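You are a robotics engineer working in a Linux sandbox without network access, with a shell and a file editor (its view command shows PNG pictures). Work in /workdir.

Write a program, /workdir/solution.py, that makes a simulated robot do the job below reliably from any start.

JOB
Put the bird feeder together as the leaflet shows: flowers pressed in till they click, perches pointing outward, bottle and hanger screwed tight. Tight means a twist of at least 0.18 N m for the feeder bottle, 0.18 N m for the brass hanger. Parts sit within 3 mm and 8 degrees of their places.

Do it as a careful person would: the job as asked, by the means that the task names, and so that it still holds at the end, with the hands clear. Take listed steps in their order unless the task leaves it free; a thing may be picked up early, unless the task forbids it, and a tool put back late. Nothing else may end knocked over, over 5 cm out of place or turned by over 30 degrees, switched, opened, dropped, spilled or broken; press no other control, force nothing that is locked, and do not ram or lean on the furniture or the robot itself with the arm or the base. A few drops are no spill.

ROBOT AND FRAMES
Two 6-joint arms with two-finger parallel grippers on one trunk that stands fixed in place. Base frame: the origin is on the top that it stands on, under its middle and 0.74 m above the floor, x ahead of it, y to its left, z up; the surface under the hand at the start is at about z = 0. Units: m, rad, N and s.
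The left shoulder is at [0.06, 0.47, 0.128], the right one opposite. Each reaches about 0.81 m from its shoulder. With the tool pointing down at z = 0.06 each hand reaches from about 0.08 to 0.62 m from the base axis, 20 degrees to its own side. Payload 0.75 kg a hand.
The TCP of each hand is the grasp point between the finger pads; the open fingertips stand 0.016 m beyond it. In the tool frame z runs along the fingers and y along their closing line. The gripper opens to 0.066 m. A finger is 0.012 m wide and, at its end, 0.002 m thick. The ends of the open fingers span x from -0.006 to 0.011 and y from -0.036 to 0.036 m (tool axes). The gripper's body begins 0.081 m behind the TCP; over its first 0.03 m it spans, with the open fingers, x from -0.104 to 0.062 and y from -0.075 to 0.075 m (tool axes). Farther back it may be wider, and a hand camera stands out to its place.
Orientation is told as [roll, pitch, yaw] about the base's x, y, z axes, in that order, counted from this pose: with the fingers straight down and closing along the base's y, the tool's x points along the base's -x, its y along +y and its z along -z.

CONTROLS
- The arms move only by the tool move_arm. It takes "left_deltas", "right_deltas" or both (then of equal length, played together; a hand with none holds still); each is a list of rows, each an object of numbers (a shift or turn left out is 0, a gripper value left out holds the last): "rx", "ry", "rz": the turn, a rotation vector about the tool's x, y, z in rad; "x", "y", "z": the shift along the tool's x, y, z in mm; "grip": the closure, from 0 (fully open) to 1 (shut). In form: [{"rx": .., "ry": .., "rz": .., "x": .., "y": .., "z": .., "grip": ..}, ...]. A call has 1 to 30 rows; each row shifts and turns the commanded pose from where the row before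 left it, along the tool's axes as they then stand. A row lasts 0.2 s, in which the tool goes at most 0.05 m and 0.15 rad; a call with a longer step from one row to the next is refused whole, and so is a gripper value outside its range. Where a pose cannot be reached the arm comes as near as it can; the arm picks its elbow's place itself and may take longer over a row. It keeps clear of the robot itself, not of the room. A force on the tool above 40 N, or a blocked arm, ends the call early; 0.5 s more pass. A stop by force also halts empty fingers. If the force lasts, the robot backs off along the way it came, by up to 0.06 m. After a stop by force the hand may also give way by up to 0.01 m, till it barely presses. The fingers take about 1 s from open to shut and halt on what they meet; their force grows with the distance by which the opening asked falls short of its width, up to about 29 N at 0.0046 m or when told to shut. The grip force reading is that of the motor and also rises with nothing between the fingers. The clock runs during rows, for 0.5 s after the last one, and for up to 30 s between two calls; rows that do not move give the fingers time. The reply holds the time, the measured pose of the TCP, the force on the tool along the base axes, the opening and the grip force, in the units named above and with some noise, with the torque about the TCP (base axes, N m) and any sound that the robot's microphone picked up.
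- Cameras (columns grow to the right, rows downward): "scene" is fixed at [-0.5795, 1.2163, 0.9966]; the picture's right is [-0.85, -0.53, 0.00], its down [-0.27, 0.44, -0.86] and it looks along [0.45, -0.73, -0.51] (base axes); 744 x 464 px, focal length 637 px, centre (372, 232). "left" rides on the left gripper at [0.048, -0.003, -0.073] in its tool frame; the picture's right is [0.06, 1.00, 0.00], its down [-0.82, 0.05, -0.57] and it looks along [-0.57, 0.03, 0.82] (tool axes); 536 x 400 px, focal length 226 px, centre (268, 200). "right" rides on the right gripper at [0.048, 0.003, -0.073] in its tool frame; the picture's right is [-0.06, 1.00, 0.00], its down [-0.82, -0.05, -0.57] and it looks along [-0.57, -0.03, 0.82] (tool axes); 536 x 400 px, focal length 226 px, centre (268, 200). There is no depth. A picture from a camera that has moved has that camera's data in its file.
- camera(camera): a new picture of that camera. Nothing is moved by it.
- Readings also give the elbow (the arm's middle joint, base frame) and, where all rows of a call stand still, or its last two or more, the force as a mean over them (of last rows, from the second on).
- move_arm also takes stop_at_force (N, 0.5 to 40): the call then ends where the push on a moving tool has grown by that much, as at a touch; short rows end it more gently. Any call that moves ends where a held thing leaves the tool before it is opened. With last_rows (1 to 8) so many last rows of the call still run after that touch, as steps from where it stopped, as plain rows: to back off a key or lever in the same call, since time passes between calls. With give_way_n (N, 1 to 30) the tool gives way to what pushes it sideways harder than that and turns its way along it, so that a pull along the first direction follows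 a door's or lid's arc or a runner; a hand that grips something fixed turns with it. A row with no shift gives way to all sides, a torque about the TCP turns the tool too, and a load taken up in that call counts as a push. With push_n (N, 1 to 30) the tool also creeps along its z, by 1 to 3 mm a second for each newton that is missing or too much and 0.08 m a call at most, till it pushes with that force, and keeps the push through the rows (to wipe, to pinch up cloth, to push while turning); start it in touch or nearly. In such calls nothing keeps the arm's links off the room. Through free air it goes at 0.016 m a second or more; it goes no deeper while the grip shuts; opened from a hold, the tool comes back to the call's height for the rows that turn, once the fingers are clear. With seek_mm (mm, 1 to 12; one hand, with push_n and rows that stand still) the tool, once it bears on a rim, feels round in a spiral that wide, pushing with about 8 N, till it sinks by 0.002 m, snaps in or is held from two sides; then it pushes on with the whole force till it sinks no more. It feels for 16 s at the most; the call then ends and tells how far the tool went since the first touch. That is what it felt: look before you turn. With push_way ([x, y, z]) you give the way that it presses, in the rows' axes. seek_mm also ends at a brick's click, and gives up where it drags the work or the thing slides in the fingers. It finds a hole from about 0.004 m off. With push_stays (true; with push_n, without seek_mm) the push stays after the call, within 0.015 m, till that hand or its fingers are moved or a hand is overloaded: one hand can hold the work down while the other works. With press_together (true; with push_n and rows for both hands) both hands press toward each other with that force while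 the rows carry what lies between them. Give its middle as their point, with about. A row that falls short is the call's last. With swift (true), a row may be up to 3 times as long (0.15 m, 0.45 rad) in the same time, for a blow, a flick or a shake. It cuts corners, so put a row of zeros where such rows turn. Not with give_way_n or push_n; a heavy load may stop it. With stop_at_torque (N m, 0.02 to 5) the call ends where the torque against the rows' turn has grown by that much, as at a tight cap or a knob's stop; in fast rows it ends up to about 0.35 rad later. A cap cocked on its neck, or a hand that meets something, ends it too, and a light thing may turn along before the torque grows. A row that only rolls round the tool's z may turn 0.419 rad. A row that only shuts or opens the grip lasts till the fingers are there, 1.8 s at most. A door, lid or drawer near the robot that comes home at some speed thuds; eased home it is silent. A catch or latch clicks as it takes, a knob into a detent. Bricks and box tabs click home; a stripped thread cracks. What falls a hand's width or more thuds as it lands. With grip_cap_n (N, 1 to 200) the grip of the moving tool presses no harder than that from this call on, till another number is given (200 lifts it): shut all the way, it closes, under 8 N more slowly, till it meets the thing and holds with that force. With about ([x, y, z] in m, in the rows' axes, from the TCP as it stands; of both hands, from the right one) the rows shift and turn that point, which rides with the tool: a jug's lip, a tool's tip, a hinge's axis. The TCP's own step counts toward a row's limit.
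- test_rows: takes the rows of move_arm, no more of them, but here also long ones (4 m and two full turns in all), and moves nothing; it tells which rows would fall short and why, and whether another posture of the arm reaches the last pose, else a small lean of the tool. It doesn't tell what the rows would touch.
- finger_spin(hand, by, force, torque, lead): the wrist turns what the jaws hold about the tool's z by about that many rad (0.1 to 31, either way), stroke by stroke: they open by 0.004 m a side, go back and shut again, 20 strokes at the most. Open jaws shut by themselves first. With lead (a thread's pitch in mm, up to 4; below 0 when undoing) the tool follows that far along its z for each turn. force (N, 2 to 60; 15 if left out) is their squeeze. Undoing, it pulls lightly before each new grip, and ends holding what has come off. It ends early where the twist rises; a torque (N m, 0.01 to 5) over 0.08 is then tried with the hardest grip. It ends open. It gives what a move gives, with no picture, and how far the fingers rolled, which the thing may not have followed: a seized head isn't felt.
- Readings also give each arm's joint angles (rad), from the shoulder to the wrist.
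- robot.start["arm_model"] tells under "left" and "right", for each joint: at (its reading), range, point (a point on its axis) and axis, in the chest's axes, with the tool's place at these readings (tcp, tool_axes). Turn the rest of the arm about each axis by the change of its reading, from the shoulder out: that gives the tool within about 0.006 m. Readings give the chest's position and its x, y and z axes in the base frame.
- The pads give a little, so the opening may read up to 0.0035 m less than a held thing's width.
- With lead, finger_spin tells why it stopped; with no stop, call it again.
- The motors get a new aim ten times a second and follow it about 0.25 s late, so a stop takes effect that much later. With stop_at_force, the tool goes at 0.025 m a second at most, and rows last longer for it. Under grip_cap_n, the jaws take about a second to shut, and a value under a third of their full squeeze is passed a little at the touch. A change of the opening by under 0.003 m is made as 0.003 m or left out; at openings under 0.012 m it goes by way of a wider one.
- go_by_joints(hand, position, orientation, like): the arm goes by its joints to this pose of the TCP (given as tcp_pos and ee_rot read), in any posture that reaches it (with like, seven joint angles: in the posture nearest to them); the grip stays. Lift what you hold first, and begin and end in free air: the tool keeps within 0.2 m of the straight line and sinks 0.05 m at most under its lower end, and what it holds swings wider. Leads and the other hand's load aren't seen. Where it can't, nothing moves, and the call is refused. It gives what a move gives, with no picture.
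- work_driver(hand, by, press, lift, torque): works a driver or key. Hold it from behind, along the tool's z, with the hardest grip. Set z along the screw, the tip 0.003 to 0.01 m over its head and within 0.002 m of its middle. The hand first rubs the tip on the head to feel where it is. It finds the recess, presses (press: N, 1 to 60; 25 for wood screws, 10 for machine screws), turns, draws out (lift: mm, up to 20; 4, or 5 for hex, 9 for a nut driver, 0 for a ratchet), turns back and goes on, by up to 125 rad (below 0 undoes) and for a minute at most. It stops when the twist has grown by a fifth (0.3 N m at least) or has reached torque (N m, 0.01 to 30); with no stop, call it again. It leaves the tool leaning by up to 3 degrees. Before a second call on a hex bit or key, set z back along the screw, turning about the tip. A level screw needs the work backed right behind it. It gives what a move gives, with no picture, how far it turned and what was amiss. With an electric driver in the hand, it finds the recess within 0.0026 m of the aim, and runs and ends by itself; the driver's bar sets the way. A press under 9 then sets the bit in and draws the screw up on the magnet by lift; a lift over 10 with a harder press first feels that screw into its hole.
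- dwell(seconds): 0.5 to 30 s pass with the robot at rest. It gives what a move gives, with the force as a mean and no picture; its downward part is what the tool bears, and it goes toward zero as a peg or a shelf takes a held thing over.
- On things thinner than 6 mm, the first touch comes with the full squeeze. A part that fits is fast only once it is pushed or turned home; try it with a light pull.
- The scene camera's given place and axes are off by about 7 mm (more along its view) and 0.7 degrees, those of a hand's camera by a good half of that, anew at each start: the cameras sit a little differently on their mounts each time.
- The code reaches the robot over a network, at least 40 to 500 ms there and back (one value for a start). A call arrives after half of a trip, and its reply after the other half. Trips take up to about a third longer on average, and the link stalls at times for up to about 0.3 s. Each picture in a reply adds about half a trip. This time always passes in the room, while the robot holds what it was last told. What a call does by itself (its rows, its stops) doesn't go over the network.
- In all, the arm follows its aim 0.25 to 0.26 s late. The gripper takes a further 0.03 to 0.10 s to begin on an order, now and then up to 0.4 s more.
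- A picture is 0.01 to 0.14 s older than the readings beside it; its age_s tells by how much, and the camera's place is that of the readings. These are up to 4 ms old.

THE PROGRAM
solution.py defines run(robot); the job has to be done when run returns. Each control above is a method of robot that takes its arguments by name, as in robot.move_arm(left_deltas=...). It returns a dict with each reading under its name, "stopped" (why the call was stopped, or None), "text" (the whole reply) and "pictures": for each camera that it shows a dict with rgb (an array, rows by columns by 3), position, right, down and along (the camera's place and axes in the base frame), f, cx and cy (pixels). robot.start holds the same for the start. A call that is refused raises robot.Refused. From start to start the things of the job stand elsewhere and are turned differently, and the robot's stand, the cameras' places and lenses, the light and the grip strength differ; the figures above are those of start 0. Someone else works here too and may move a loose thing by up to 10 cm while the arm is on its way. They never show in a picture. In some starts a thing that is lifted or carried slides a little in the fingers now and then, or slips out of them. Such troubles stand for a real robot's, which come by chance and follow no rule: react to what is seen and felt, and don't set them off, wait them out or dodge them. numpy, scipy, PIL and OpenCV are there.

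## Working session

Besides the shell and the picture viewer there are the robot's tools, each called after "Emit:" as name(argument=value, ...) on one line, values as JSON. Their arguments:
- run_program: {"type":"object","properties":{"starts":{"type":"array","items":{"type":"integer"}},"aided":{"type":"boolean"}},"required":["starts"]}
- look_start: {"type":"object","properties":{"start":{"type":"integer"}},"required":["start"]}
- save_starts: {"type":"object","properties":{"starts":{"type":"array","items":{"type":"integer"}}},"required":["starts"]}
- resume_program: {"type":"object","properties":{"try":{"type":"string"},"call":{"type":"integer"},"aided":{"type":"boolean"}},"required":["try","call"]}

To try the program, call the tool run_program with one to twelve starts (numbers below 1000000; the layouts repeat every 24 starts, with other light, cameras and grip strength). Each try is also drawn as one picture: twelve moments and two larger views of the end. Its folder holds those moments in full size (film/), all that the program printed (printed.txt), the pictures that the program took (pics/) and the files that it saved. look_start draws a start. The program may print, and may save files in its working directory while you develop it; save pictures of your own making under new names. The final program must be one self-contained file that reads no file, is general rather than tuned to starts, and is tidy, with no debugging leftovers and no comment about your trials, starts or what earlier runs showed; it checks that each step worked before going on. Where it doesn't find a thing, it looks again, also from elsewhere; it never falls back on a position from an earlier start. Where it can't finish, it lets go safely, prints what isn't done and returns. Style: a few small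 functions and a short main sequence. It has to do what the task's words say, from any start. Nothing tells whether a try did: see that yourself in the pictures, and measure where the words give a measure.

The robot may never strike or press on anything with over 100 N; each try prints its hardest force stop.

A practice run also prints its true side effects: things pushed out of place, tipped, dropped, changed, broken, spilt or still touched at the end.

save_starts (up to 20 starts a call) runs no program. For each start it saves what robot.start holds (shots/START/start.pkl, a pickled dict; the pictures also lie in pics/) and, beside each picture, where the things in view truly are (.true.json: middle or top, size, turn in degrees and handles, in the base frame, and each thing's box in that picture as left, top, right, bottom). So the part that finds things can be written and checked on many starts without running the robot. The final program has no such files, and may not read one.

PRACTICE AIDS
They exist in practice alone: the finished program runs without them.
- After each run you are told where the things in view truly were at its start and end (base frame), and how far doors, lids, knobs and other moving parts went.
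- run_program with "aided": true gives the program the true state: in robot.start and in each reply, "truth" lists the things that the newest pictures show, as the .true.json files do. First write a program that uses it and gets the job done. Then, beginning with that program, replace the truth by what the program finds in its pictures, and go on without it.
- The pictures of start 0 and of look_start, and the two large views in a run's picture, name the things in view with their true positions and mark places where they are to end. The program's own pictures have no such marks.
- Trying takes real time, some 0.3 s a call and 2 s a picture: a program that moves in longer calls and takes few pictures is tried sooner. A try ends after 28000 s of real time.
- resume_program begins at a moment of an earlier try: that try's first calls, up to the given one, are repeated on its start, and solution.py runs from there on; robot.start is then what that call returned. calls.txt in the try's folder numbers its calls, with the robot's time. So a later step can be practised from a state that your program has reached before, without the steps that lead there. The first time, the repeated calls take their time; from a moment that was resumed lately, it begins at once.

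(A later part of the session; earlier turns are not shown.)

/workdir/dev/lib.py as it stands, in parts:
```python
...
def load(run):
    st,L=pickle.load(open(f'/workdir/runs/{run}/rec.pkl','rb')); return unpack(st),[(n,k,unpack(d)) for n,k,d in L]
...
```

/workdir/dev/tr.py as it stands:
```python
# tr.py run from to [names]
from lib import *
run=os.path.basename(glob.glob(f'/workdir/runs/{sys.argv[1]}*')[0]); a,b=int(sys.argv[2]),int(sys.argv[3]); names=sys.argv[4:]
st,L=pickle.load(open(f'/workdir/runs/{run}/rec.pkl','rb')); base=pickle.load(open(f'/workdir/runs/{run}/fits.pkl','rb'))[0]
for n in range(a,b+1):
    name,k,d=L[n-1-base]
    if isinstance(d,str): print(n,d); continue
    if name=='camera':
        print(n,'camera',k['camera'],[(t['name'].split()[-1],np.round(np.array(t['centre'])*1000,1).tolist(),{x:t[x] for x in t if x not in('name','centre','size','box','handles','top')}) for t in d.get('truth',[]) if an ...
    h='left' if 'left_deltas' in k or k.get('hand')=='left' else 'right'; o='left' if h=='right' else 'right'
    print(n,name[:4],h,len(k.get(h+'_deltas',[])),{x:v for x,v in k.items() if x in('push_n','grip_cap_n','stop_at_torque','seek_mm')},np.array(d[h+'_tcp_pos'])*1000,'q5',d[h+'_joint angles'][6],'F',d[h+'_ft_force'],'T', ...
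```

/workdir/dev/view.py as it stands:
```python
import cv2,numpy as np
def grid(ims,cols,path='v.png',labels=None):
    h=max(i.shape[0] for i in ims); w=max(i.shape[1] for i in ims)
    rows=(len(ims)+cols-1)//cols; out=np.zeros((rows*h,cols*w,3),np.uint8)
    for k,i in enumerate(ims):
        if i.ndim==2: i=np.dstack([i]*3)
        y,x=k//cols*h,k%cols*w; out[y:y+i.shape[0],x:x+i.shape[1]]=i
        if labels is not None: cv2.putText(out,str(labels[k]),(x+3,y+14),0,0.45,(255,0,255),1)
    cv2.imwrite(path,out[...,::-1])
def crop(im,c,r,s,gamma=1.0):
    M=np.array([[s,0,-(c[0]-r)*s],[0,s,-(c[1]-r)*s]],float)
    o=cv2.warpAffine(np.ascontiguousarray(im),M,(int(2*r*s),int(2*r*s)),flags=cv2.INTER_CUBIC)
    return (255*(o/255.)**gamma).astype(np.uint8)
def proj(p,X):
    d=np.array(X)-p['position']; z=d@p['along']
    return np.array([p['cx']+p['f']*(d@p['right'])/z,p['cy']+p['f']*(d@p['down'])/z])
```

View /workdir/v.png

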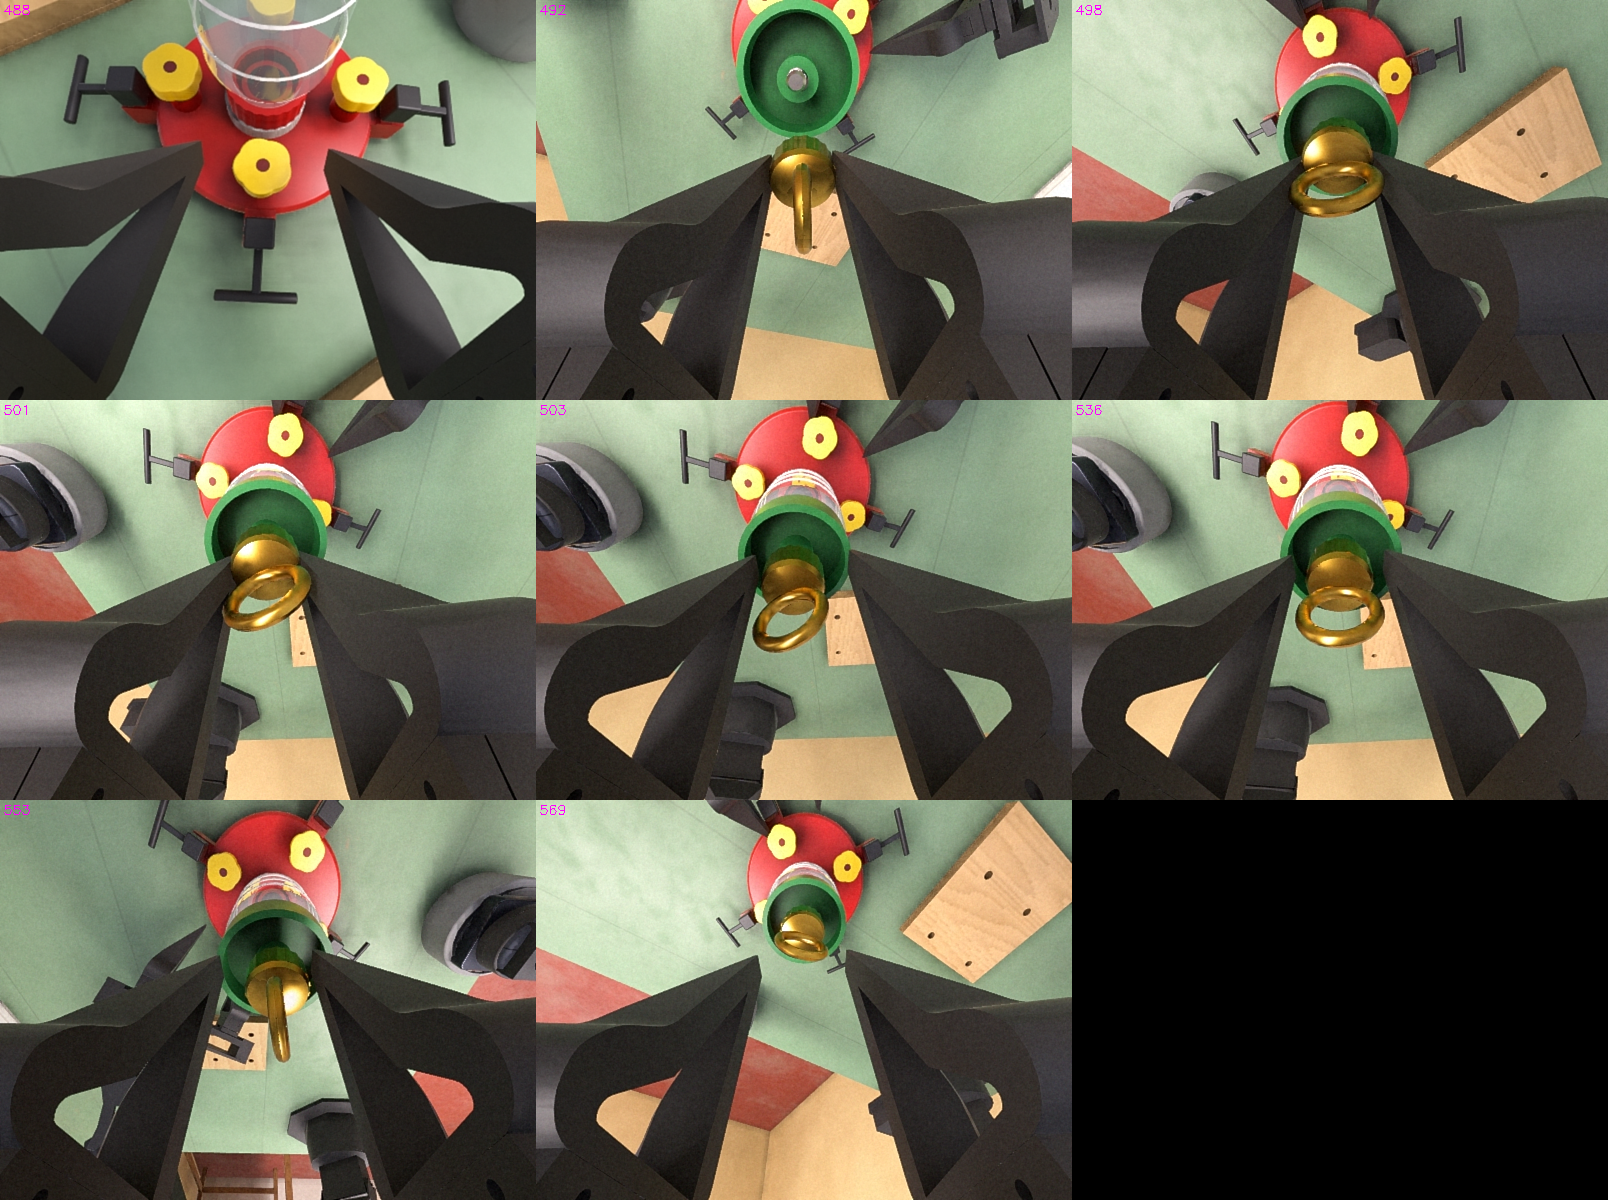

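```bash
cd /workdir/dev && cat > rel.py <<'EOF'
from lib import *
for r in sys.argv[1:]:
    run=os.path.basename(glob.glob(f'/workdir/runs/{r}*')[0]); print(run)
    st,L=pickle.load(open(f'/workdir/runs/{run}/rec.pkl','rb')); base=pickle.load(open(f'/workdir/runs/{run}/fits.pkl','rb'))[0]
    last=None
    for i,(n,k,d) in enumerate(L):
        if n!='camera' or isinstance(d,str): continue
        t={x['name'].split()[-1]:x for x in d.get('truth',[])}
        if 'dish' in t and 'bottle' in t and norm2(t) if (norm2:=lambda t:np.hypot(*(np.array(t['dish']['centre'])-t['bottle']['centre'])[:2])<.02) else 0:
            h=t.get('hanger'); s=(round(t['dish']['yaw']),t['dish']['tilt'],(t['bottle']['yaw']-t['dish']['yaw'])%360,t['bottle']['tilt'],t['bottle']['foot_top_z'], h and ((h['yaw']-t['bottle']['yaw'])%360,h['tilt'],h['foot_top_z'],np.round((np.array(h['centre'])-t['bottle']['centre'])[:2]*1000).tolist()))
            if s!=last: print(i+1+base,t['dish']['centre'][:2],*s)
            last=s
EOF
python rel.py 019_start2 020_start31; python tr.py 019_start2 492 503 | cut -c1-230
```

```text
019_start2
360 [0.228, -0.014] -118 0 342.0 1 [0.055, 0.213] (133.0, 108, [-0.01, 0.029], [-23.0, -319.0])
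370 [0.228, -0.014] -118 0 237.0 1 [0.042, 0.2] (238.0, 108, [-0.01, 0.029], [-24.0, -321.0])
373 [0.228, -0.014] -118 0 276.0 0 [0.04, 0.197] (199.0, 108, [-0.01, 0.029], [-23.0, -320.0])
375 [0.228, -0.014] -117 0 275.0 0 [0.039, 0.197] (199.0, 108, [-0.01, 0.029], [-23.0, -320.0])
385 [0.229, -0.012] -119 0 318.0 0 [0.037, 0.194] (158.0, 108, [-0.01, 0.029], [-24.0, -321.0])
392 [0.229, -0.012] -119 0 357.0 0 [0.034, 0.191] (119.0, 108, [-0.01, 0.029], [-24.0, -322.0])
407 [0.234, -0.016] -124 0 210.0 0 [0.033, 0.19] (271.0, 108, [-0.01, 0.029], [-29.0, -318.0])
428 [0.235, -0.016] -124 0 210.0 0 [0.033, 0.19] (271.0, 108, [-0.01, 0.029], [-30.0, -318.0])
441 [0.234, -0.016] -124 0 210.0 0 [0.033, 0.19] (271.0, 108, [-0.01, 0.029], [-29.0, -318.0])
452 [0.234, -0.016] -124 0 210.0 0 [0.033, 0.19] (4.0, 107, [0.012, 0.051], [92.0, -347.0])
459 [0.234, -0.016] -124 0 210.0 0 [0.033, 0.19] (5.0, 106, [-0.012, 0.031], [92.0, -345.0])
469 [0.234, -0.016] -124 0 210.0 0 [0.033, 0.19] (80.0, 13, [0.02, 0.072], [93.0, -349.0])
476 [0.234, -0.016] -124 0 210.0 0 [0.033, 0.19] (80.0, 0, [0.0, 0.046], [94.0, -355.0])
485 [0.234, -0.016] -124 0 210.0 0 [0.033, 0.19] (80.0, 0, [0.015, 0.061], [94.0, -355.0])
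488 [0.234, -0.016] -124 0 210.0 0 [0.033, 0.19] (80.0, 0, [0.016, 0.062], [94.0, -354.0])
492 [0.234, -0.016] -124 0 210.0 0 [0.033, 0.19] (26.0, 1, [0.201, 0.247], [14.0, -27.0])
498 [0.235, -0.019] -114 3 49.0 3 [0.035, 0.197] (29.0, 3, [0.189, 0.236], [3.0, 5.0])
501 [0.236, -0.019] -114 3 344.0 3 [0.035, 0.196] (149.0, 3, [0.187, 0.235], [2.0, 5.0])
503 [0.235, -0.02] -114 0 344.0 0 [0.034, 0.191] (149.0, 0, [0.185, 0.231], [0.0, 0.0])
512 [0.235, -0.02] -114 0 293.0 0 [0.034, 0.191] (239.0, 0, [0.184, 0.229], [0.0, 1.0])
519 [0.235, -0.02] -114 0 228.0 0 [0.033, 0.19] (345.0, 0, [0.182, 0.228], [0.0, 0.0])
527 [0.235, -0.02] -114 0 221.0 0 [0.033, 0.19] (31.0, 0, [0.181, 0.227], [0.0, 0.0])
536 [0.235, -0.019] -114 0 221.0 0 [0.033, 0.19] (71.0, 0, [0.18, 0.226], [0.0, 0.0])
553 [0.229, -0.017] -121 0 213.0 0 [0.033, 0.19] (9.0, 0, [0.18, 0.226], [0.0, 1.0])
569 [0.229, -0.017] -121 0 212.0 0 [0.033, 0.19] (14.0, 0, [0.18, 0.225], [0.0, 1.0])
020_start31
423 [0.226, -0.015] -54 1 9.0 1 [0.042, 0.2] (198.0, 108, [-0.01, 0.029], [285.0, -237.0])
431 [0.222, -0.02] -31 0 184.0 2 [0.041, 0.201] (0.0, 108, [-0.01, 0.029], [287.0, -234.0])
434 [0.224, -0.017] -35 1 227.0 1 [0.04, 0.198] (321.0, 108, [-0.01, 0.029], [286.0, -235.0])
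436 [0.224, -0.017] -35 0 227.0 0 [0.04, 0.197] (321.0, 108, [-0.01, 0.029], [287.0, -236.0])
443 [0.225, -0.017] -35 0 266.0 0 [0.037, 0.194] (282.0, 108, [-0.01, 0.029], [286.0, -236.0])
453 [0.227, -0.015] -38 0 310.0 0 [0.034, 0.191] (241.0, 108, [-0.01, 0.029], [284.0, -238.0])
465 [0.226, -0.022] -37 0 156.0 0 [0.033, 0.19] (34.0, 108, [-0.01, 0.029], [285.0, -231.0])
521 [0.225, -0.023] -35 0 156.0 0 [0.033, 0.19] (32.0, 108, [-0.01, 0.029], [286.0, -229.0])
531 [0.225, -0.023] -35 0 156.0 0 [0.033, 0.19] (32.0, 108, [-0.01, 0.029], [286.0, -230.0])
543 [0.225, -0.023] -35 0 156.0 0 [0.033, 0.19] (90.0, 108, [0.013, 0.054], [270.0, -234.0])
550 [0.225, -0.023] -35 0 156.0 0 [0.033, 0.19] (91.0, 108, [-0.011, 0.03], [269.0, -233.0])
559 [0.225, -0.023] -35 0 156.0 0 [0.033, 0.19] (88.0, 16, [0.021, 0.073], [269.0, -238.0])
566 [0.225, -0.023] -35 0 156.0 0 [0.033, 0.19] (88.0, 0, [0.0, 0.046], [274.0, -243.0])
574 [0.225, -0.023] -35 0 156.0 0 [0.033, 0.19] (88.0, 1, [0.011, 0.057], [273.0, -244.0])
577 [0.225, -0.023] -35 0 156.0 0 [0.033, 0.19] (88.0, 0, [0.012, 0.058], [274.0, -244.0])
582 [0.225, -0.023] -35 0 156.0 0 [0.033, 0.19] (352.0, 1, [0.199, 0.245], [14.0, -27.0])
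587 [0.225, -0.023] -35 0 156.0 0 [0.033, 0.19] (89.0, 2, [0.017, 0.064], [277.0, -243.0])
594 [0.225, -0.023] -35 0 156.0 0 [0.033, 0.19] (90.0, 0, [0.0, 0.046], [277.0, -242.0])
604 [0.225, -0.023] -35 0 156.0 0 [0.033, 0.19] (89.0, 0, [0.01, 0.056], [276.0, -243.0])
606 [0.225, -0.023] -35 0 156.0 0 [0.033, 0.19] (89.0, 0, [0.011, 0.057], [276.0, -242.0])
611 [0.225, -0.023] -35 0 156.0 0 [0.033, 0.19] (352.0, 1, [0.2, 0.246], [12.0, -25.0])
616 [0.225, -0.023] -35 0 156.0 0 [0.033, 0.19] (89.0, 2, [0.017, 0.064], [278.0, -239.0])
623 [0.225, -0.023] -35 0 156.0 0 [0.033, 0.19] (90.0, 0, [0.0, 0.046], [278.0, -241.0])
634 [0.225, -0.023] -35 0 156.0 0 [0.033, 0.19] (89.0, 0, [0.011, 0.056], [277.0, -241.0])
636 [0.225, -0.023] -35 0 156.0 0 [0.033, 0.19] (89.0, 0, [0.011, 0.057], [277.0, -241.0])
641 [0.225, -0.023] -35 0 156.0 0 [0.033, 0.19] (244.0, 2, [0.195, 0.242], [-30.0, -14.0])
646 [0.225, -0.023] -35 0 156.0 0 [0.033, 0.19] (76.0, 2, [0.015, 0.061], [279.0, -239.0])
653 [0.225, -0.023] -35 0 156.0 0 [0.033, 0.19] (79.0, 0, [0.0, 0.046], [281.0, -239.0])
686 [0.225, -0.023] -35 0 156.0 0 [0.033, 0.19] (79.0, 1, [0.011, 0.057], [278.0, -240.0])
689 [0.225, -0.023] -35 0 156.0 0 [0.033, 0.19] (79.0, 0, [0.012, 0.058], [279.0, -240.0])
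694 [0.225, -0.023] -35 0 156.0 0 [0.033, 0.19] (262.0, 1, [0.198, 0.245], [-29.0, -11.0])
699 [0.225, -0.023] -35 0 156.0 0 [0.033, 0.19] (79.0, 0, [0.019, 0.064], [280.0, -238.0])
707 [0.225, -0.023] -35 0 156.0 0 [0.033, 0.19] (79.0, 0, [0.0, 0.046], [281.0, -239.0])
720 [0.225, -0.023] -35 0 156.0 0 [0.033, 0.19] (79.0, 1, [0.011, 0.057], [278.0, -240.0])
723 [0.225, -0.023] -35 0 156.0 0 [0.033, 0.19] (79.0, 0, [0.013, 0.059], [279.0, -239.0])
728 [0.225, -0.023] -35 0 156.0 0 [0.033, 0.19] (232.0, 1, [0.198, 0.244], [-32.0, 4.0])
734 [0.225, -0.023] -35 0 156.0 0 [0.033, 0.19] (55.0, 2, [0.02, 0.066], [282.0, -239.0])
741 [0.225, -0.023] -35 0 156.0 0 [0.033, 0.19] (60.0, 0, [0.0, 0.046], [282.0, -237.0])
753 [0.225, -0.023] -35 0 156.0 0 [0.033, 0.19] (60.0, 1, [0.01, 0.056], [281.0, -237.0])
755 [0.225, -0.023] -35 0 156.0 0 [0.033, 0.19] (60.0, 1, [0.011, 0.057], [281.0, -237.0])
760 [0.225, -0.023] -35 0 156.0 0 [0.033, 0.19] (248.0, 0, [0.197, 0.243], [-30.0, -12.0])
773 [0.226, -0.024] -34 0 157.0 0 [0.033, 0.19] (255.0, 0, [0.185, 0.231], [0.0, 0.0])
776 [0.226, -0.024] -34 0 157.0 0 [0.033, 0.19] (298.0, 0, [0.184, 0.229], [0.0, 0.0])
785 [0.226, -0.023] -34 0 157.0 0 [0.033, 0.19] (340.0, 0, [0.183, 0.228], [0.0, 0.0])
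792 [0.225, -0.023] -35 0 157.0 0 [0.033, 0.19] (28.0, 0, [0.182, 0.227], [0.0, 0.0])
799 [0.225, -0.023] -35 0 156.0 0 [0.033, 0.19] (70.0, 0, [0.181, 0.226], [0.0, 0.0])
815 [0.221, -0.022] -39 0 156.0 0 [0.033, 0.19] (237.0, 0, [0.18, 0.225], [0.0, 0.0])
832 [0.22, -0.024] -39 0 156.0 0 [0.033, 0.19] (233.0, 0, [0.18, 0.225], [0.0, 1.0])
849 [0.22, -0.025] -40 0 156.0 0 [0.033, 0.19] (231.0, 0, [0.18, 0.225], [0.0, 0.0])
866 [0.215, -0.029] -41 0 156.0 0 [0.033, 0.19] (230.0, 0, [0.18, 0.225], [0.0, 0.0])
882 [0.208, -0.03] -54 0 155.0 0 [0.033, 0.19] (230.0, 0, [0.18, 0.225], [0.0, 0.0])
890 [0.221, -0.021] -52 0 156.0 0 [0.033, 0.19] (230.0, 0, [0.18, 0.225], [0.0, 0.0])
492 camera right []
493 move right 7 {} [232.5 -15.8 212.1] q5 2.346 F [-2.2, -3.6, -4.3] T [0.06, -0.11, -0.04] op 0.0247 | [280.6  37.1  36. ] [0.9, -1.3, 18.0] -0.26
494 move right 4 {} [233.4 -16.1 212.2] q5 2.344 F [3.4, 8.3, 3.2] T [-0.25, 0.02, 0.01] op 0.0247 | [280.6  37.1  36. ] [1.2, -0.6, 17.7] -0.2
495 move right 2 {'grip_cap_n': 20} [233.6 -16.3 212.2] q5 2.344 F [-0.2, -3.0, -4.0] T [0.21, -0.01, 0.08] op 0.025 | [280.6  37.1  35.9] [1.5, -1.2, 18.1] -0.17
496 move right 8 {} [232.8 -16.  202.5] q5 2.344 F [7.5, 18.8, 11.6] T [-0.5, 0.21, -0.01] op 0.025 | [280.7  37.1  35.9] [0.2, 0.0, 17.3] -0.14
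497 move right 13 {} [230.5 -16.2 207.1] q5 -2.784 F [1.0, 7.1, 9.1] T [-0.3, -0.03, -0.06] op 0.0247 | [280.5  36.9  35.5] [-0.8, 1.6, 19.4] 0.12
498 camera right []
499 move right 2 {} [232.9 -15.  207.6] q5 -2.787 F [-10.4, -21.0, -5.6] T [0.22, -0.31, 0.0] op 0.0244 | [280.9  37.1  35.5] [-1.3, 1.5, 19.7] 0.16
500 move right 14 {'stop_at_torque': 0.12} [237.5 -15.7 205.1] q5 2.789 F [5.0, 12.0, 14.4] T [-0.41, 0.1, 0.04] op 0.0234 | [280.6  37.1  35.4] [-3.1, 2.6, 20.2] 0.13
501 camera right []
502 move right 2 {'grip_cap_n': 200} [237.4 -15.9 205.1] q5 2.798 F [1.6, 3.2, 3.5] T [-0.28, 0.21, 0.02] op 0.0385 | [280.1  35.9  35.9] [-2.8, -0.6, 17.9] -0.17
503 camera right []
```

```bash
cd /workdir && cut -c1-200 runs/020_start31/out.txt | grep -v "TEXT move_arm the\|STOP move_arm stopped in row 5" | head -330
```

```text
#56 site [230. -20.   0.] ['perch', 'perch']
#58 move perch [165.9  -72.81   7.55] right -> [ 114.12 -141.49    1.28]
#65 pick perch right miss [-1.65 -1.14 -0.6 ] q 0.71 open 0.0148 33.2
#69 held perch [ 0.72 -0.28  0.25] [ 0.1  -0.25  0.17] q 0.81 69 74 open 0.0148
#71 put [-1.31 -0.19 -1.75] [0.8, -7.0, 0.1]
#73 site [230. -20.   0.] ['perch']
#77 move perch [158.63  12.83   8.02] right -> [112.94 100.32   1.44]
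#85 pick perch right miss [0.83 1.06 0.59] q 0.71 open 0.0148 32.6
#88 held perch [-0.21 -0.07 -0.57] [-0.15  0.08  0.07] q 0.79 126 128 open 0.0148
#90 put [-0.32 -1.81 -0.53] [-1.8, -8.4, -1.9]
#92 site [230. -20.   0.] []
#95 move dish [375.69 -56.48  22.1 ] right -> [230. -20.   0.]
#103 pick dish right miss [ 1.19  0.62 -0.17] q 0.89 open 0.0312 32.6
#107 held dish [0.61 0.01 0.31] [-0.06 -0.21  0.09] q 0.76 342 341 open 0.0312
#109 put [-2.55 -0.23  0.18] [9.2, 21.1, 8.2]
#111 site [230. -20.   0.] []
#114 CHECKPOINT flower0 114
#117 plan flower [163.72 150.62  12.58] 0 left tilts 15 15 3 [206.95  25.24  25.92]
#124 pick flower left miss [-1.6   0.69  0.32] q 0.62 open 0.0265 32.5
#127 held flower [ 0.22 -0.47  0.44] [-0.    0.08  0.03] q 0.54 47 51 open 0.0265
#127 dish [-0.04 -0.57  0.87] [ 0.1  -0.25  0.  ] 0.85 273
#129 lined [-0.07  0.5  -0.84]
#130 lower 0.004 [0.3  0.17 5.41] [-4.7, 11.9, -4.7]
#131    TEXT move_arm heard: snap
#134 in place flower [0.17 0.03 0.69] [-0.01  0.17 -0.03] 0.63 53 colour 0.93 dish 0.83
#134 CHECKPOINT flower1 134
#138 plan flower [212.   284.69  12.47] 0 left tilts 15 15 2 [276.09   5.86  26.63]
#144 pick flower left miss [-1.11 -0.95 -0.86] q 0.63 open 0.0265 33.4
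#148 held flower [-0.24 -0.39 -0.2 ] [-0.02  0.02 -0.51] q 0.58 49 50 open 0.0265
#148 dish [-0.13  0.16  0.  ] [0.2  0.11 0.04] 0.83 322
#150 lined [ 0.8  -0.11  0.41]
#151 lower 0.004 [-0.94  0.66  7.23] [1.3, -3.9, 4.5]
#152    TEXT move_arm heard: snap
#155 in place flower [-0.68 -0.18  1.1 ] [ 0.13 -0.55 -0.24] 0.64 52 colour 0.91 dish 0.73
#155 CHECKPOINT flower2 155
#160 plan flower [372.32 252.94  12.57] 0 left tilts 15 15 1 [257.3  -64.2   26.16]
#166 pick flower left miss [-0.38  0.93  0.2 ] q 0.62 open 0.0265 32.8
#169 held flower [ 0.66 -0.4   0.01] [0.11 4.51 0.13] q 0.62 45 52 open 0.0265
#169 dish [0.12 0.03 0.44] [-0.05  0.12  0.11] 0.77 247
#171 lined [ 0.16  0.36 -0.58]
#172 lower 0.004 [ 0.05 -0.17  7.33] [-3.3, 11.0, -2.3]
#173    TEXT move_arm heard: snap
#176 in place flower [-0.44 -0.13  1.37] [-0.11 -0.56 -0.04] 0.64 50 colour 0.93 dish 0.74
#176 CHECKPOINT flower3 176
#180 plan flower [213.76 378.99  12.45] 0 left tilts 15 14 0 [189.31 -48.5   26.77]
#188 pick flower left miss [-1.1  -0.71 -1.49] q 0.61 open 0.0265 33.0
#192 held flower [-0.03 -0.46 -0.14] [-0.01  0.02  0.31] q 0.63 54 53 open 0.0265
#192 dish [-0.14  0.25  0.25] [ 0.06 -0.1  -0.2 ] 0.6 252
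#194 lined [ 0.15 -0.27 -1.31]
#195 lower 0.004 [-0.98 -0.07  5.42] [-0.2, 1.5, -0.2]
#197 held flower [-0.25  0.05 -3.73] [ 0.   -0.01 -0.01] q 0.14 11 10 open 0.0261
#197 over [-20.26  -2.11 -13.73] [ 0.15 -1.21  5.55] 0.58
#199 held flower [-3.48 -0.22 -2.32] [ 0.04 -1.79  0.02] q 0.17 12 14 open 0.0261
#199 over [-33.01  -0.75 -17.3 ] [1.82 2.45 4.81] 0.64
#200    TEXT move_arm left hand out of reach, approached as far as the arm can: row 1 (row 1: the arm can't take that pose from this posture; short by 0.0 m and 0.07 rad)
#202 in place flower [ 0.  0. -0.] [ 0.  0. -0.] 0.0 0 colour 0.0 dish 0.52
#206 in place flower [0. 0. 0.] [-0. -0. -0.] 0.0 0 colour 0.0 dish 0.66
#211 in place flower [0. 0. 0.] [-0. -0. -0.] 0.0 0 colour 0.0 dish 0.64
#213 in place flower [0. 0. 0.] [0. 0. 0.] 0.0 0 colour 0.0 dish 0.66
#213 SETBACK the flower did not stay in its place
#217 plan flower [210.77 -69.47  37.83] 180 right tilts 50 45 None [ 177.55 -185.     12.53]
#223 pick flower right miss [-1.71  0.46 -0.6 ] q 0.69 open 0.0261 33.2
#227 held flower [ 2.03 -0.35  1.02] [-0.02  1.74 -0.34] q 0.73 59 67 open 0.0261
#229 put [-0.25 -2.63 -0.7 ] [2.0, -3.5, 2.0]
#234 plan flower [ 188.92 -182.46   14.45] 90 right tilts 45 45 0 [182.45 -40.87  26.63]
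#241 pick flower right miss [ 0.17 -0.45 -0.9 ] q 0.64 open 0.0261 33.1
#245 held flower [ 0.62 -0.45  0.24] [-0.01  0.03  0.08] q 0.59 51 56 open 0.0261
#245 dish [ 0.64  0.83 -0.23] [0.19 0.17 0.64] 0.6 104
#248 lined [ 0.61  0.02 -0.26]
#249 lower 0.004 [-0.14  0.53  6.15] [0.5, -0.5, 1.0]
#250    TEXT move_arm heard: snap
#253 in place flower [-0.21 -0.07 -0.44] [-0.09 -0.1   0.08] 0.64 55 colour 0.88 dish 0.7
#253 CHECKPOINT perch0 253
#257 plan perch [101.56 115.59   8.27] 26 left tilts 26 0 0 [155.17 -52.08  11.8 ]
#266 pick perch left miss [ 0.21 -0.25  0.23] q 0.68 open 0.0148 32.9
#269 held perch [ 0.22 -0.52  0.14] [ 0.   -0.34  0.09] q 0.65 59 65 open 0.0148
#269 dish [-1.01 -0.88  0.58] [-0.23 -0.12 -0.3 ] 0.68 156
#271 lined [-0.36  0.38 -0.56]
#272 lower 0.006999999999999999 [0.85 0.71 9.72] [0.9, -6.2, 7.1]
#274 held perch [ 0.27 -0.11 -0.02] [ 0.02 -0.24 -0.3 ] q 0.68 61 62 open 0.0148
#274 over [-0.12 -0.72 -0.35] [ 0.77 -1.77 -6.37] 0.58
#277 in place perch [-0.35 -0.44  0.52] [ 0.25  0.19 -5.31] 0.73 90 colour 0.67 dish 0.68
#277 CHECKPOINT perch1 277
#281 plan perch [ 100.8  -153.89    7.08] 25 right tilts 25 0 0 [267.14 -80.51  11.97]
#291 pick perch right miss [ 0.87 -0.87 -1.47] q 0.8 open 0.0148 33.3
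#295 held perch [1.2  0.05 4.14] [0.31 8.26 0.18] q 0.7 55 63 open 0.0148
#295 dish [ 0.84  0.73 -0.63] [-0.48 -0.11 -0.21] 0.61 126
#296 lined [ 0.63 -0.28  0.11]
#297 lower 0.006999999999999999 [-0.7   1.01  8.79] [5.3, 10.7, 3.1]
#299 held perch [ 0.1   0.01 -0.27] [ 0.09 -0.13 -0.  ] q 0.58 53 57 open 0.0148
#299 over [-2.59  1.4  -1.36] [ 1.06  0.94 -0.73] 0.5
#302 in place perch [-0.05 -0.19  0.07] [ 0.21 -0.4  -2.27] 0.69 84 colour 0.67 dish 0.52
#302 CHECKPOINT perch2 302
#306 plan perch [ 374.6  -451.29    7.94] 26 right tilts 26 1 1 [174.31  49.32  12.46]
#314 pick perch right miss [ 0.49  1.39 -0.66] q 0.82 open 0.0148 33.4
#319 held perch [-0.05 -0.25  2.52] [-0.03  0.27 -0.2 ] q 0.64 61 64 open 0.0148
#319 dish [-0.16 -0.06  0.35] [0.55 0.27 0.17] 0.68 157
#322 lined [0.31 0.65 0.06]
#323 lower 0.006999999999999999 [-0.28 -0.68  8.29] [2.1, 7.5, -0.3]
#325 held perch [-0.1  -0.06  0.07] [-0.03  0.16 -0.17] q 0.58 56 60 open 0.0148
#325 over [ 1.21 -0.32 -3.07] [-1.14 -0.98  3.9 ] 0.57
#328 in place perch [ 0.27 -0.13 -0.9 ] [-0.05  0.16  2.09] 0.67 90 colour 0.68 dish 0.67
#328 CHECKPOINT perch3 328
#332 plan perch [ 156.53 -346.17    7.38] 25 right tilts 25 0 0 [285.73  30.09  12.17]
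#342 pick perch right miss [ 0.22  0.68 -0.55] q 0.7 open 0.0148 32.9
#345 held perch [ 0.15 -0.38 -0.38] [ 0.06 -0.28 -0.42] q 0.66 67 70 open 0.0148
#345 dish [ 0.41  0.23 -0.38] [-0.81 -0.58  0.22] 0.63 151
#346 lined [ 0.05 -0.3  -0.86]
#347 lower 0.006999999999999999 [0.5  0.17 7.88] [5.2, 10.1, 0.7]
#349 held perch [-0.21 -0.18  0.76] [ 0.04  0.16 -0.59] q 0.64 63 66 open 0.0148
#349 over [-0.95  2.01 -3.97] [ 1.46 -0.41  0.7 ] 0.43
#352 in place perch [-0.57  1.27  0.89] [-0.74 -0.49  0.31] 0.73 96 colour 0.68 dish 0.59
#352 CHECKPOINT seal0 352
#357 plan seal [514.53 348.18   6.59] 0 left tilts 0 1 0 [220.78 -14.18  24.82]
#363 pick seal left miss [-1.24 -0.64 -0.19] q 0.76 open 0.0476 8.1
#366 held seal [-0.18 -0.4   0.01] [-0.03  0.01  0.38] q 0.79 192 192 open 0.0476
#366 dish [-0.49 -0.51  0.56] [0.08 0.69 0.8 ] 0.66 295
#367 lined [0.31 0.01 0.03]
#368 lower 0.013 [-0.36  0.4  13.73] [-3.0, 11.3, -3.6]
#370 held seal [0.03 0.01 0.22] [-0.03 -0.16  0.85] q 0.49 119 124 open 0.0476
#370 over [-0.09 -0.69  7.72] [-0.8  -0.82 -0.92] 0.56
#372 held seal [ 0.3   0.05 -1.7 ] [-0.09 -0.11  0.66] q 0.4 101 103 open 0.0476
#372 over [-0.38  0.7   0.32] [-1.35 -1.65 -1.7 ] 0.55
#375 in place seal [-0.5   0.64  0.33] [-0.   -0.45  0.87] 0.48 100 colour 0.65 dish 0.62
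#375 CHECKPOINT bottle0 375
#379 plan bottle [410.18 150.9   29.04] 90 left tilts 0 0 None [435.75 257.02  29.17]
#384 pick bottle left miss [-0.67 -0.27 -0.17] q 0.7 open 0.0569 32.6
#387 held bottle [-0.84 -0.3   0.57] [ 0.07 -0.16  0.37] q 0.39 94 104 open 0.0569
#389 put [ 0.59  0.47 -0.11] [0.1, -0.9, -0.1]
#393 plan bottle [474.66 323.26  29.33] 90 left tilts 30 60 None [475. 325.   0.]
#399 pick bottle left miss [ 0.55 -0.17  0.07] q 0.62 open 0.0566 33.2
#402 held bottle [-0.47 -0.47 -0.55] [0.03 0.25 0.33] q 0.7 280 281 open 0.0566
#404 put [ 1.61  0.05 -0.34] [1.0, -1.5, 0.0]
#408 plan bottle [475.3  322.83  76.55] 0 left tilts 0 0 0 [221.37 -16.17  33.02]
#413 pick bottle left miss [-0.75 -0.94 -0.67] q 0.67 open 0.0569 32.7
#415 held bottle [ 0.14 -0.58 -0.43] [-0.26  0.27  1.55] q 0.67 244 245 open 0.0569
#419 dish [ 0.34  0.67 -0.2 ] [-0.15 -0.26 -0.15] 0.62 294
#421 brace 1 1 -2.3204863553409156 [ 5.81  7.87 -0.31] [1.4, 1.5, 16.4]
#423 held bottle [ 0.08  0.24 16.74] [ 0.04  0.89 -1.17] q 0.49 154 88 open 0.0566
#423 dish [-0.54 -0.38  0.49] [-0.31  0.1  -0.24] 0.68 179
#427 lined [ 0.43  0.7  -0.67]
#429 lower 0.005 [ 0.61 -0.33  9.14] [-1.6, 9.2, -4.6]
#431 held bottle [-0.44 -0.07  0.33] [-0.22 -0.52  0.69] q 0.52 163 164 open 0.0569
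#431 over [ 7.09 -0.73  9.35] [   2.92   -1.01 -159.37] None
#433 stroke [220.21 -18.24 167.91] q5 2.789 F [-2.9, 7.0, 0.9] twist 0.068 open 0.0569 11.8 brace [-2.4, -3.4, 18.3]
#434 held bottle [ 0.09  0.2  -0.07] [ 0.26 -0.01  0.29] q 0.57 179 179 open 0.0569
#434 over [3.13 0.1  6.62] [   0.6     0.27 -120.58] None
#437 regrip miss [-0.33  0.42 -1.39]
#439 regripped [220.72 -18.2  154.2 ] q5 -2.802 F [-6.6, 17.3, -4.5] twist 0.033 open 0.0566 9.3 brace [-1.5, -1.2, 18.7]
#441 stroke [221.31 -17.82 150.82] q5 2.784 F [1.5, -11.3, 11.2] twist 0.016 open 0.0566 9.4 brace [-0.6, -0.5, 18.5]
#447 regrip miss [ 0.66  0.   -1.01]
#449 regripped [220.92 -17.72 148.63] q5 -2.797 F [0.3, -7.2, 2.0] twist 0.038 open 0.0566 9.3 brace [-0.5, -0.4, 18.9]
#451 stroke [223.61 -17.34 147.09] q5 2.788 F [6.7, -21.4, 2.5] twist 0.056 open 0.0566 9.0 brace [0.2, -0.4, 18.2]
#456 regrip miss [-0.39  0.93 -0.79]
#458 regripped [223.02 -17.73 147.19] q5 -2.799 F [1.9, -4.6, -0.5] twist -0.025 open 0.0569 9.3 brace [0.8, -0.1, 19.1]
#460 STOP move_arm stopped in row 9 (left hand): the torque grew by the amount asked; the commanded pose is now the measured one
#460 stroke [219.93 -17.74 144.63] q5 0.013 F [-1.3, -5.1, 3.9] twist -0.342 open 0.0569 9.5 brace [0.8, 0.7, 17.6]
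#461 twist -0.362 -0.019
#462 twist 0.348 -0.014
#465 in place bottle [ 0.36  0.58 -0.05] [ 0.27 -0.16  0.13] 0.43 100 colour 0.98 dish 0.37
#468 CHECKPOINT moat0 468
#496 plan moat [330.66 336.21  10.52] 0 left tilts 15 15 0 [221.74 -22.9  159.96]
#503 pick moat left miss [-0.76 -0.03 -0.09] q 0.96 open 0.0526 16.3
#505 held moat [ 0.24 -0.49  0.38] [-0.05 -0.06  0.05] q 0.91 274 273 open 0.0526
#508 dish [ 0.65 -0.01 -0.69] [-0.38 -0.07  0.  ] 0.56 239
#510 brace 1 1 -1.5671291597396313 [ 4.38  4.94 -1.15] [-8.9, -9.0, 15.7]
#513 held moat [-0.11  0.02  0.12] [-0.1   0.05 -0.47] q 0.78 234 238 open 0.0526
#513 dish [-0.95 -0.14 -0.7 ] [ 0.23  0.06 -0.33] 0.61 165
#516 lined [-0.38  0.52  0.81]
#517 lower 0.025 [-1.5   0.53 30.06] [0.3, -5.5, 5.4]
#519 held moat [ 0.16 -0.02 -0.45] [-0.05 -0.38  0.01] q 0.77 231 238 open 0.0526
#519 over [-1.34  0.75 29.58] [ 0.56  0.83 -0.71] 0.66
#521 held moat [-0.38  0.01 -3.58] [ 0.11 -0.27  0.81] q 0.69 208 216 open 0.0523
#521 over [1.09 0.95 1.09] [ 0.68  2.07 -2.61] 0.68
#524 in place moat [ 0.74 -0.11 -0.1 ] [-0.15  0.29  1.02] 0.8 250 colour 0.9 dish 0.44
#528 CHECKPOINT hanger0 528
#531 plan hanger [ 506.64 -255.39    8.46] 109 right tilts 19 18 None [ 501.06 -279.16   16.98]
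#540 pick hanger right miss [-0.76  0.62 -0.41] q 0.67 open 0.025 33.7
#543 held hanger [ 1.27 -0.36 -0.34] [0.06 0.16 1.08] q 0.6 97 101 open 0.025
#545 put [-1.57 -0.83  1.49] [2.8, 2.7, -0.5]
#550 plan hanger [ 490.04 -258.06    8.66] 108 right tilts 43 50 None [ 493.01 -265.21    3.38]
#556 pick hanger right miss [-0.57 -0.9  -1.02] q 0.73 open 0.025 32.9
#559 held hanger [ 0.64 -0.24 -0.32] [ 0.02 -0.09 -0.25] q 0.68 117 117 open 0.025
#561 put [-0.23  0.33 -0.92] [8.3, -0.7, -0.4]
#566 plan hanger [ 494.17 -267.87   21.97] 0 right tilts 0 0 2 [220.93 -24.66 180.19]
#572 pick hanger right miss [-0.93  0.31 -0.28] q 0.54 open 0.025 33.0
#574 held hanger [ 2.67 -0.13 -3.13] [-0.62  1.22  1.32] q 0.72 61 84 open 0.025
#577 dish [0.49 0.24 0.36] [ 0.02 -0.26 -0.26] 0.58 255
#579 brace 2 1 -2.369738967452248 [ 3.91 -7.35  0.6 ] [4.0, -4.5, 14.4]
#582 held hanger [ 0.02  0.07 -0.35] [ 0.06  0.   -0.22] q 0.6 71 73 open 0.025
#582 SETBACK the dish is not where it was
#587 held hanger [-0.04 -0.08  0.21] [-0.   -0.06  0.78] q 0.74 85 86 open 0.025
#589 put [0.27 0.37 3.2 ] [4.7, 2.8, 8.4]
#596 plan hanger [ 497.71 -266.9    22.2 ] 1 right tilts 1 0 2 [220.69 -25.18 180.41]
#602 pick hanger right miss [ 0.29 -0.06  0.07] q 0.51 open 0.025 32.6
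#604 held hanger [ 2.24 -0.07 -1.91] [-1.1   1.01  0.04] q 0.7 61 77 open 0.025
#606 dish [0.13 0.07 0.03] [-0.03 -0.35 -0.06] 0.57 253
#608 brace 2 1 -2.365922279567755 [ 4.33 -7.26  0.2 ] [4.2, -4.1, 14.5]
#611 held hanger [-0.24 -0.03 -0.08] [ 0.04 -0.02 -0.14] q 0.56 63 66 open 0.025
#611 SETBACK the dish is not where it was
#616 held hanger [0.15 0.04 0.09] [-0.05 -0.01  0.35] q 0.68 76 79 open 0.025
#618 put [-0.33  0.66  2.26] [2.1, 0.8, 5.1]
#626 plan hanger [ 498.65 -265.01   22.39] 1 right tilts 1 0 11 [220.39 -25.03 180.04]
#632 pick hanger right miss [ 0.99  0.72 -0.44] q 0.54 open 0.025 33.0
#634 held hanger [ 1.93 -0.38 -3.13] [-0.65  0.25  1.55] q 0.65 74 83 open 0.025
#636 dish [ 0.36 -0.67  0.35] [-0.28 -0.42 -0.19] 0.57 261
#638 brace 2 1 -2.3764334478818796 [ 4.8  -7.46  0.72] [2.3, -3.5, 14.1]
#641 held hanger [-0.34  0.3  -0.64] [-0.15 -0.11  3.21] q 0.31 36 38 open 0.023
#641 SETBACK the dish is not where it was
#646 held hanger [-0.84  0.08  1.01] [-0.21 -0.27  2.55] q 0.44 50 54 open 0.023
#648 put [0.57 0.22 3.28] [-7.8, -3.4, 3.8]
#678 plan hanger [ 501.43 -263.78   22.28] 2 right tilts 2 0 11 [220.47 -24.96 180.38]
#684 pick hanger right miss [-0.33  0.39 -0.3 ] q 0.56 open 0.025 33.5
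#686 held hanger [ 1.09 -0.13 -2.52] [-0.21  0.18  0.63] q 0.71 81 80 open 0.025
#689 dish [ 0.3  -0.3   0.35] [-0.22 -0.39 -0.04] 0.58 258
#691 brace 2 1 -2.367239145901885 [ 5.99 -6.96  0.18] [3.3, -4.2, 14.7]
#694 held hanger [-0.17 -0.11  0.25] [ 0.11  0.05 -0.28] q 0.58 65 59 open 0.025
#694 SETBACK the dish is not where it was
#699 held hanger [ 0.29  0.11 -0.42] [-0.17  0.01  0.55] q 0.73 82 84 open 0.025
#701 put [-1.14  0.67  2.57] [-2.6, -2.2, 3.4]
#712 plan hanger [ 500.79 -262.31   22.53] 2 right tilts 2 0 10 [220.37 -24.55 180.28]
#718 pick hanger right miss [1.25 0.06 1.07] q 0.53 open 0.025 32.9
#720 held hanger [ 0.13 -0.21 -1.6 ] [-0.12 -0.07 -0.57] q 0.73 81 83 open 0.025
#723 dish [ 0.49 -0.17  0.24] [-0.21 -0.33 -0.11] 0.58 256
#725 brace 2 1 -2.3696320610960644 [ 3.94 -7.96  0.44] [2.7, -2.9, 15.0]
#728 held hanger [-0.33 -0.13  0.52] [-0.01 -0.15 -0.52] q 0.52 59 59 open 0.025
#728 SETBACK the dish is not where it was
#734 held hanger [-0.69  0.21 -0.82] [-1.69 -5.19  4.33] q 0.45 37 48 open 0.023
#736 put [1.06 0.36 1.66] [13.7, 5.8, 6.9]
#743 plan hanger [ 503.03 -261.5    22.44] 1 right tilts 1 0 11 [220.81 -25.44 179.9 ]
#751 pick hanger right miss [ 1.58 -0.02  1.1 ] q 0.54 open 0.025 32.9
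#753 held hanger [-0.21 -0.42 -1.04] [-0.14 -0.04 -1.5 ] q 0.73 81 81 open 0.025
#755 dish [-0.24 -0.51  0.51] [-0.06 -0.22 -0.03] 0.58 249
#757 brace 2 1 -2.362635619086337 [ 5.01 -7.22  0.95] [3.7, -5.0, 15.2]
#760 held hanger [-0.34  0.75 -1.72] [ 0.04 -0.05  5.25] q 0.32 37 40 open 0.0234
#760 dish [-0.15  0.24 -0.68] [ 0.04  0.18 -0.07] 0.7 65
#769 lined [-0.61  0.05 -0.87]
#771 lower 0.005 [-1.29 -0.13  6.61] [3.4, 5.9, 2.2]
#773 held hanger [-3.89 -1.56  1.64] [ -0.48 -11.92   3.91] q 0.37 20 38 open 0.0238
#773 over [ 5.83 -0.47  5.23] [  2.82 -11.15  11.69] 0.61
#775 stroke [222.92 -23.74 200.69] q5 2.787 F [0.2, 1.5, 4.7] twist 0.03 open 0.0234 19.8 brace [1.2, -0.6, 18.8]
#776 held hanger [-0.3   0.42  0.27] [ 0.08 -0.03 -0.1 ] q 0.35 36 37 open 0.0234
#776 over [3.92 5.03 3.35] [  6.74 -10.42  52.43] 0.6
#778 dish [0.01 0.17 0.06] [0.03 0.06 0.02] 0.61 183
#779 regrip miss [-0.98 -0.54 -1.3 ]
#781 regripped [222.35 -25.12 208.4 ] q5 -2.796 F [-2.0, -9.1, -0.6] twist -0.034 open 0.0246 18.4 brace [0.3, 0.0, 17.6]
#783 stroke [222.44 -24.83 206.59] q5 2.796 F [-2.1, -9.8, 2.0] twist 0.037 open 0.0246 18.2 brace [0.1, 0.4, 18.0]
#785 dish [-0.13 -0.85 -0.1 ] [ 0.03 -0.08 -0.54] 0.59 175
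#786 regrip miss [ 0.7  -0.89  1.44]
#788 regripped [222.84 -23.63 202.31] q5 -2.8 F [6.5, 17.1, 8.9] twist -0.091 open 0.0246 18.3 brace [0.0, 0.5, 18.0]
#790 stroke [220.98 -23.72 201.1 ] q5 2.787 F [4.4, 9.8, -1.6] twist 0.022 open 0.0238 18.5 brace [0.3, -0.4, 17.2]
#792 dish [ 0.6  -0.56  0.06] [-0.04  0.08 -0.9 ] 0.57 170
#793 regrip miss [-0.89 -0.35 -0.42]
#795 regripped [221.17 -24.63 203.29] q5 -2.794 F [1.6, 1.1, 0.7] twist 0.013 open 0.0246 19.3 brace [-1.2, 0.4, 16.9]
#797 stroke [221.28 -24.22 201.41] q5 2.79 F [6.4, 12.3, 18.8] twist 0.018 open 0.0246 18.9 brace [0.8, -0.1, 17.2]
#799 dish [-0.11 -0.4  -0.12] [-0.08 -0.09 -0.25] 0.59 174
#800 regrip miss [ 0.53  0.1  -0.27]
#802 regripped [221.46 -23.52 201.69] q5 -2.796 F [0.3, -0.7, 0.1] twist 0.045 open 0.025 19.1 brace [0.1, 0.6, 17.0]
#804 STOP move_arm stopped in row 11 (right hand): the torque grew by the amount asked; the commanded pose is now the measured one
#804 stroke [218.39 -23.43 201.11] q5 0.871 F [0.2, 2.4, 1.1] twist -0.228 open 0.0246 17.9 brace [-0.1, 0.0, 16.4]
#805 twist -0.082 0.864
#806 twist 0.301 0.869
#807 twist 0.234 0.88
#808 twist 0.284 0.89
#809 twist 0.286 0.902
#810 twist 0.307 0.914
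#811 twist 0.314 0.934
#812 twist 0.272 0.943
#815 dish [ 0.39 -4.07 -0.16] [-0.32  0.36 -4.25] 0.54 171
#817 regrip miss [ 0.14 -0.71 -1.5 ]
#819 regripped [218.08 -22.83 202.97] q5 -2.797 F [-0.3, 0.8, 0.2] twist -0.007 open 0.025 19.6 brace [0.3, 0.9, 18.0]
#821 STOP move_arm stopped in row 2 (right hand): the torque grew by the amount asked; the commanded pose is now the measured one
#821 stroke [221.55 -20.51 203.22] q5 -2.702 F [3.9, 8.0, 0.5] twist -0.272 open 0.0238 15.7 brace [0.5, -0.1, 16.3]
#822 twist -0.151 -2.74
#823 twist 0.097 -2.722
#824 twist 0.147 -2.699
#825 twist 0.165 -2.67
#826 twist 0.215 -2.651
#827 twist 0.278 -2.626
#828 twist 0.227 -2.607
#829 twist 0.163 -2.572
#832 dish [ 2.51  0.63 -0.12] [-0.14 -0.1   0.24] 0.62 176
#834 regrip miss [ 0.07 -0.1   0.7 ]
#836 regripped [216.61 -25.14 200.62] q5 -2.797 F [0.2, 0.6, 0.5] twist 0.001 open 0.0246 18.9 brace [-0.3, 1.4, 18.4]
#838 STOP move_arm stopped in row 2 (right hand): the torque grew by the amount asked; the commanded pose is now the measured one
#838 stroke [219.98 -22.32 200.54] q5 -2.701 F [2.3, 7.1, 0.7] twist -0.304 open 0.0242 16.8 brace [-0.5, 0.5, 16.4]
#839 twist -0.086 -2.711
#840 twist 0.195 -2.706
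#841 twist 0.223 -2.693
#842 twist 0.256 -2.678
#843 twist 0.3 -2.666
#844 twist 0.29 -2.653
#845 twist 0.282 -2.641
#846 twist 0.084 -2.608
#849 dish [1.07 0.   0.12] [ 0.    0.04 -0.39] 0.61 184
#851 regrip miss [0.32 0.25 1.01]
#853 regripped [216.13 -25.74 201.59] q5 -2.796 F [4.3, 12.5, 6.7] twist -0.009 open 0.0246 19.7 brace [0.9, 0.2, 17.3]
#855 STOP move_arm stopped in row 2 (right hand): the torque grew by the amount asked; the commanded pose is now the measured one
#855 stroke [219.7  -23.92 201.45] q5 -2.69 F [5.7, 8.6, 1.3] twist -0.056 open 0.0222 11.6 brace [1.6, 2.4, 15.1]
#856 twist -0.039 -2.724
#857 twist 0.253 -2.721
#858 twist 0.305 -2.713
#859 twist 0.208 -2.703
#860 twist 0.223 -2.678
#861 twist 0.187 -2.648
#862 twist 0.254 -2.628
#863 twist 0.248 -2.604
#866 dish [ 6.68 -0.77 -0.05] [ 0.05  0.02 -1.54] 0.63 162
#868 regrip miss [0.65 0.51 0.09]
#870 regripped [211.33 -30.95 200.92] q5 -2.798 F [-1.4, -5.6, -0.9] twist 0.018 open 0.0246 19.3 brace [0.3, 1.2, 8.7]
#872 STOP move_arm stopped in row 3 (right hand): the torque grew by the amount asked; the commanded pose is now the measured one
#872 stroke [210.63 -30.15 202.05] q5 -2.344 F [-1.9, -3.6, 0.2] twist -0.001 open 0.0226 18.4 brace [-1.5, 0.0, 7.8]
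#873 twist -0.036 -2.361
#874 twist -0.004 -2.34
#875 twist 0.013 -2.306
#876 twist 0.015 -2.264
#877 twist 0.03 -2.216
#878 twist 0.069 -2.167
#879 twist 0.386 -2.138
#890 in place hanger [ 0.19  0.03 -1.02] [-0.28  0.81 -1.05] 0.16 10 colour 0.74 dish 0.55
#894 in place hanger [-0.75  0.04 -0.74] [-0.44 -0.6   0.38] 0.33 24 colour 0.76 dish 0.59
#896 in place hanger [-0.01 -0.18 -0.51] [-0.27 -0.47 -1.1 ] 0.24 20 colour 0.74 dish 0.59
```

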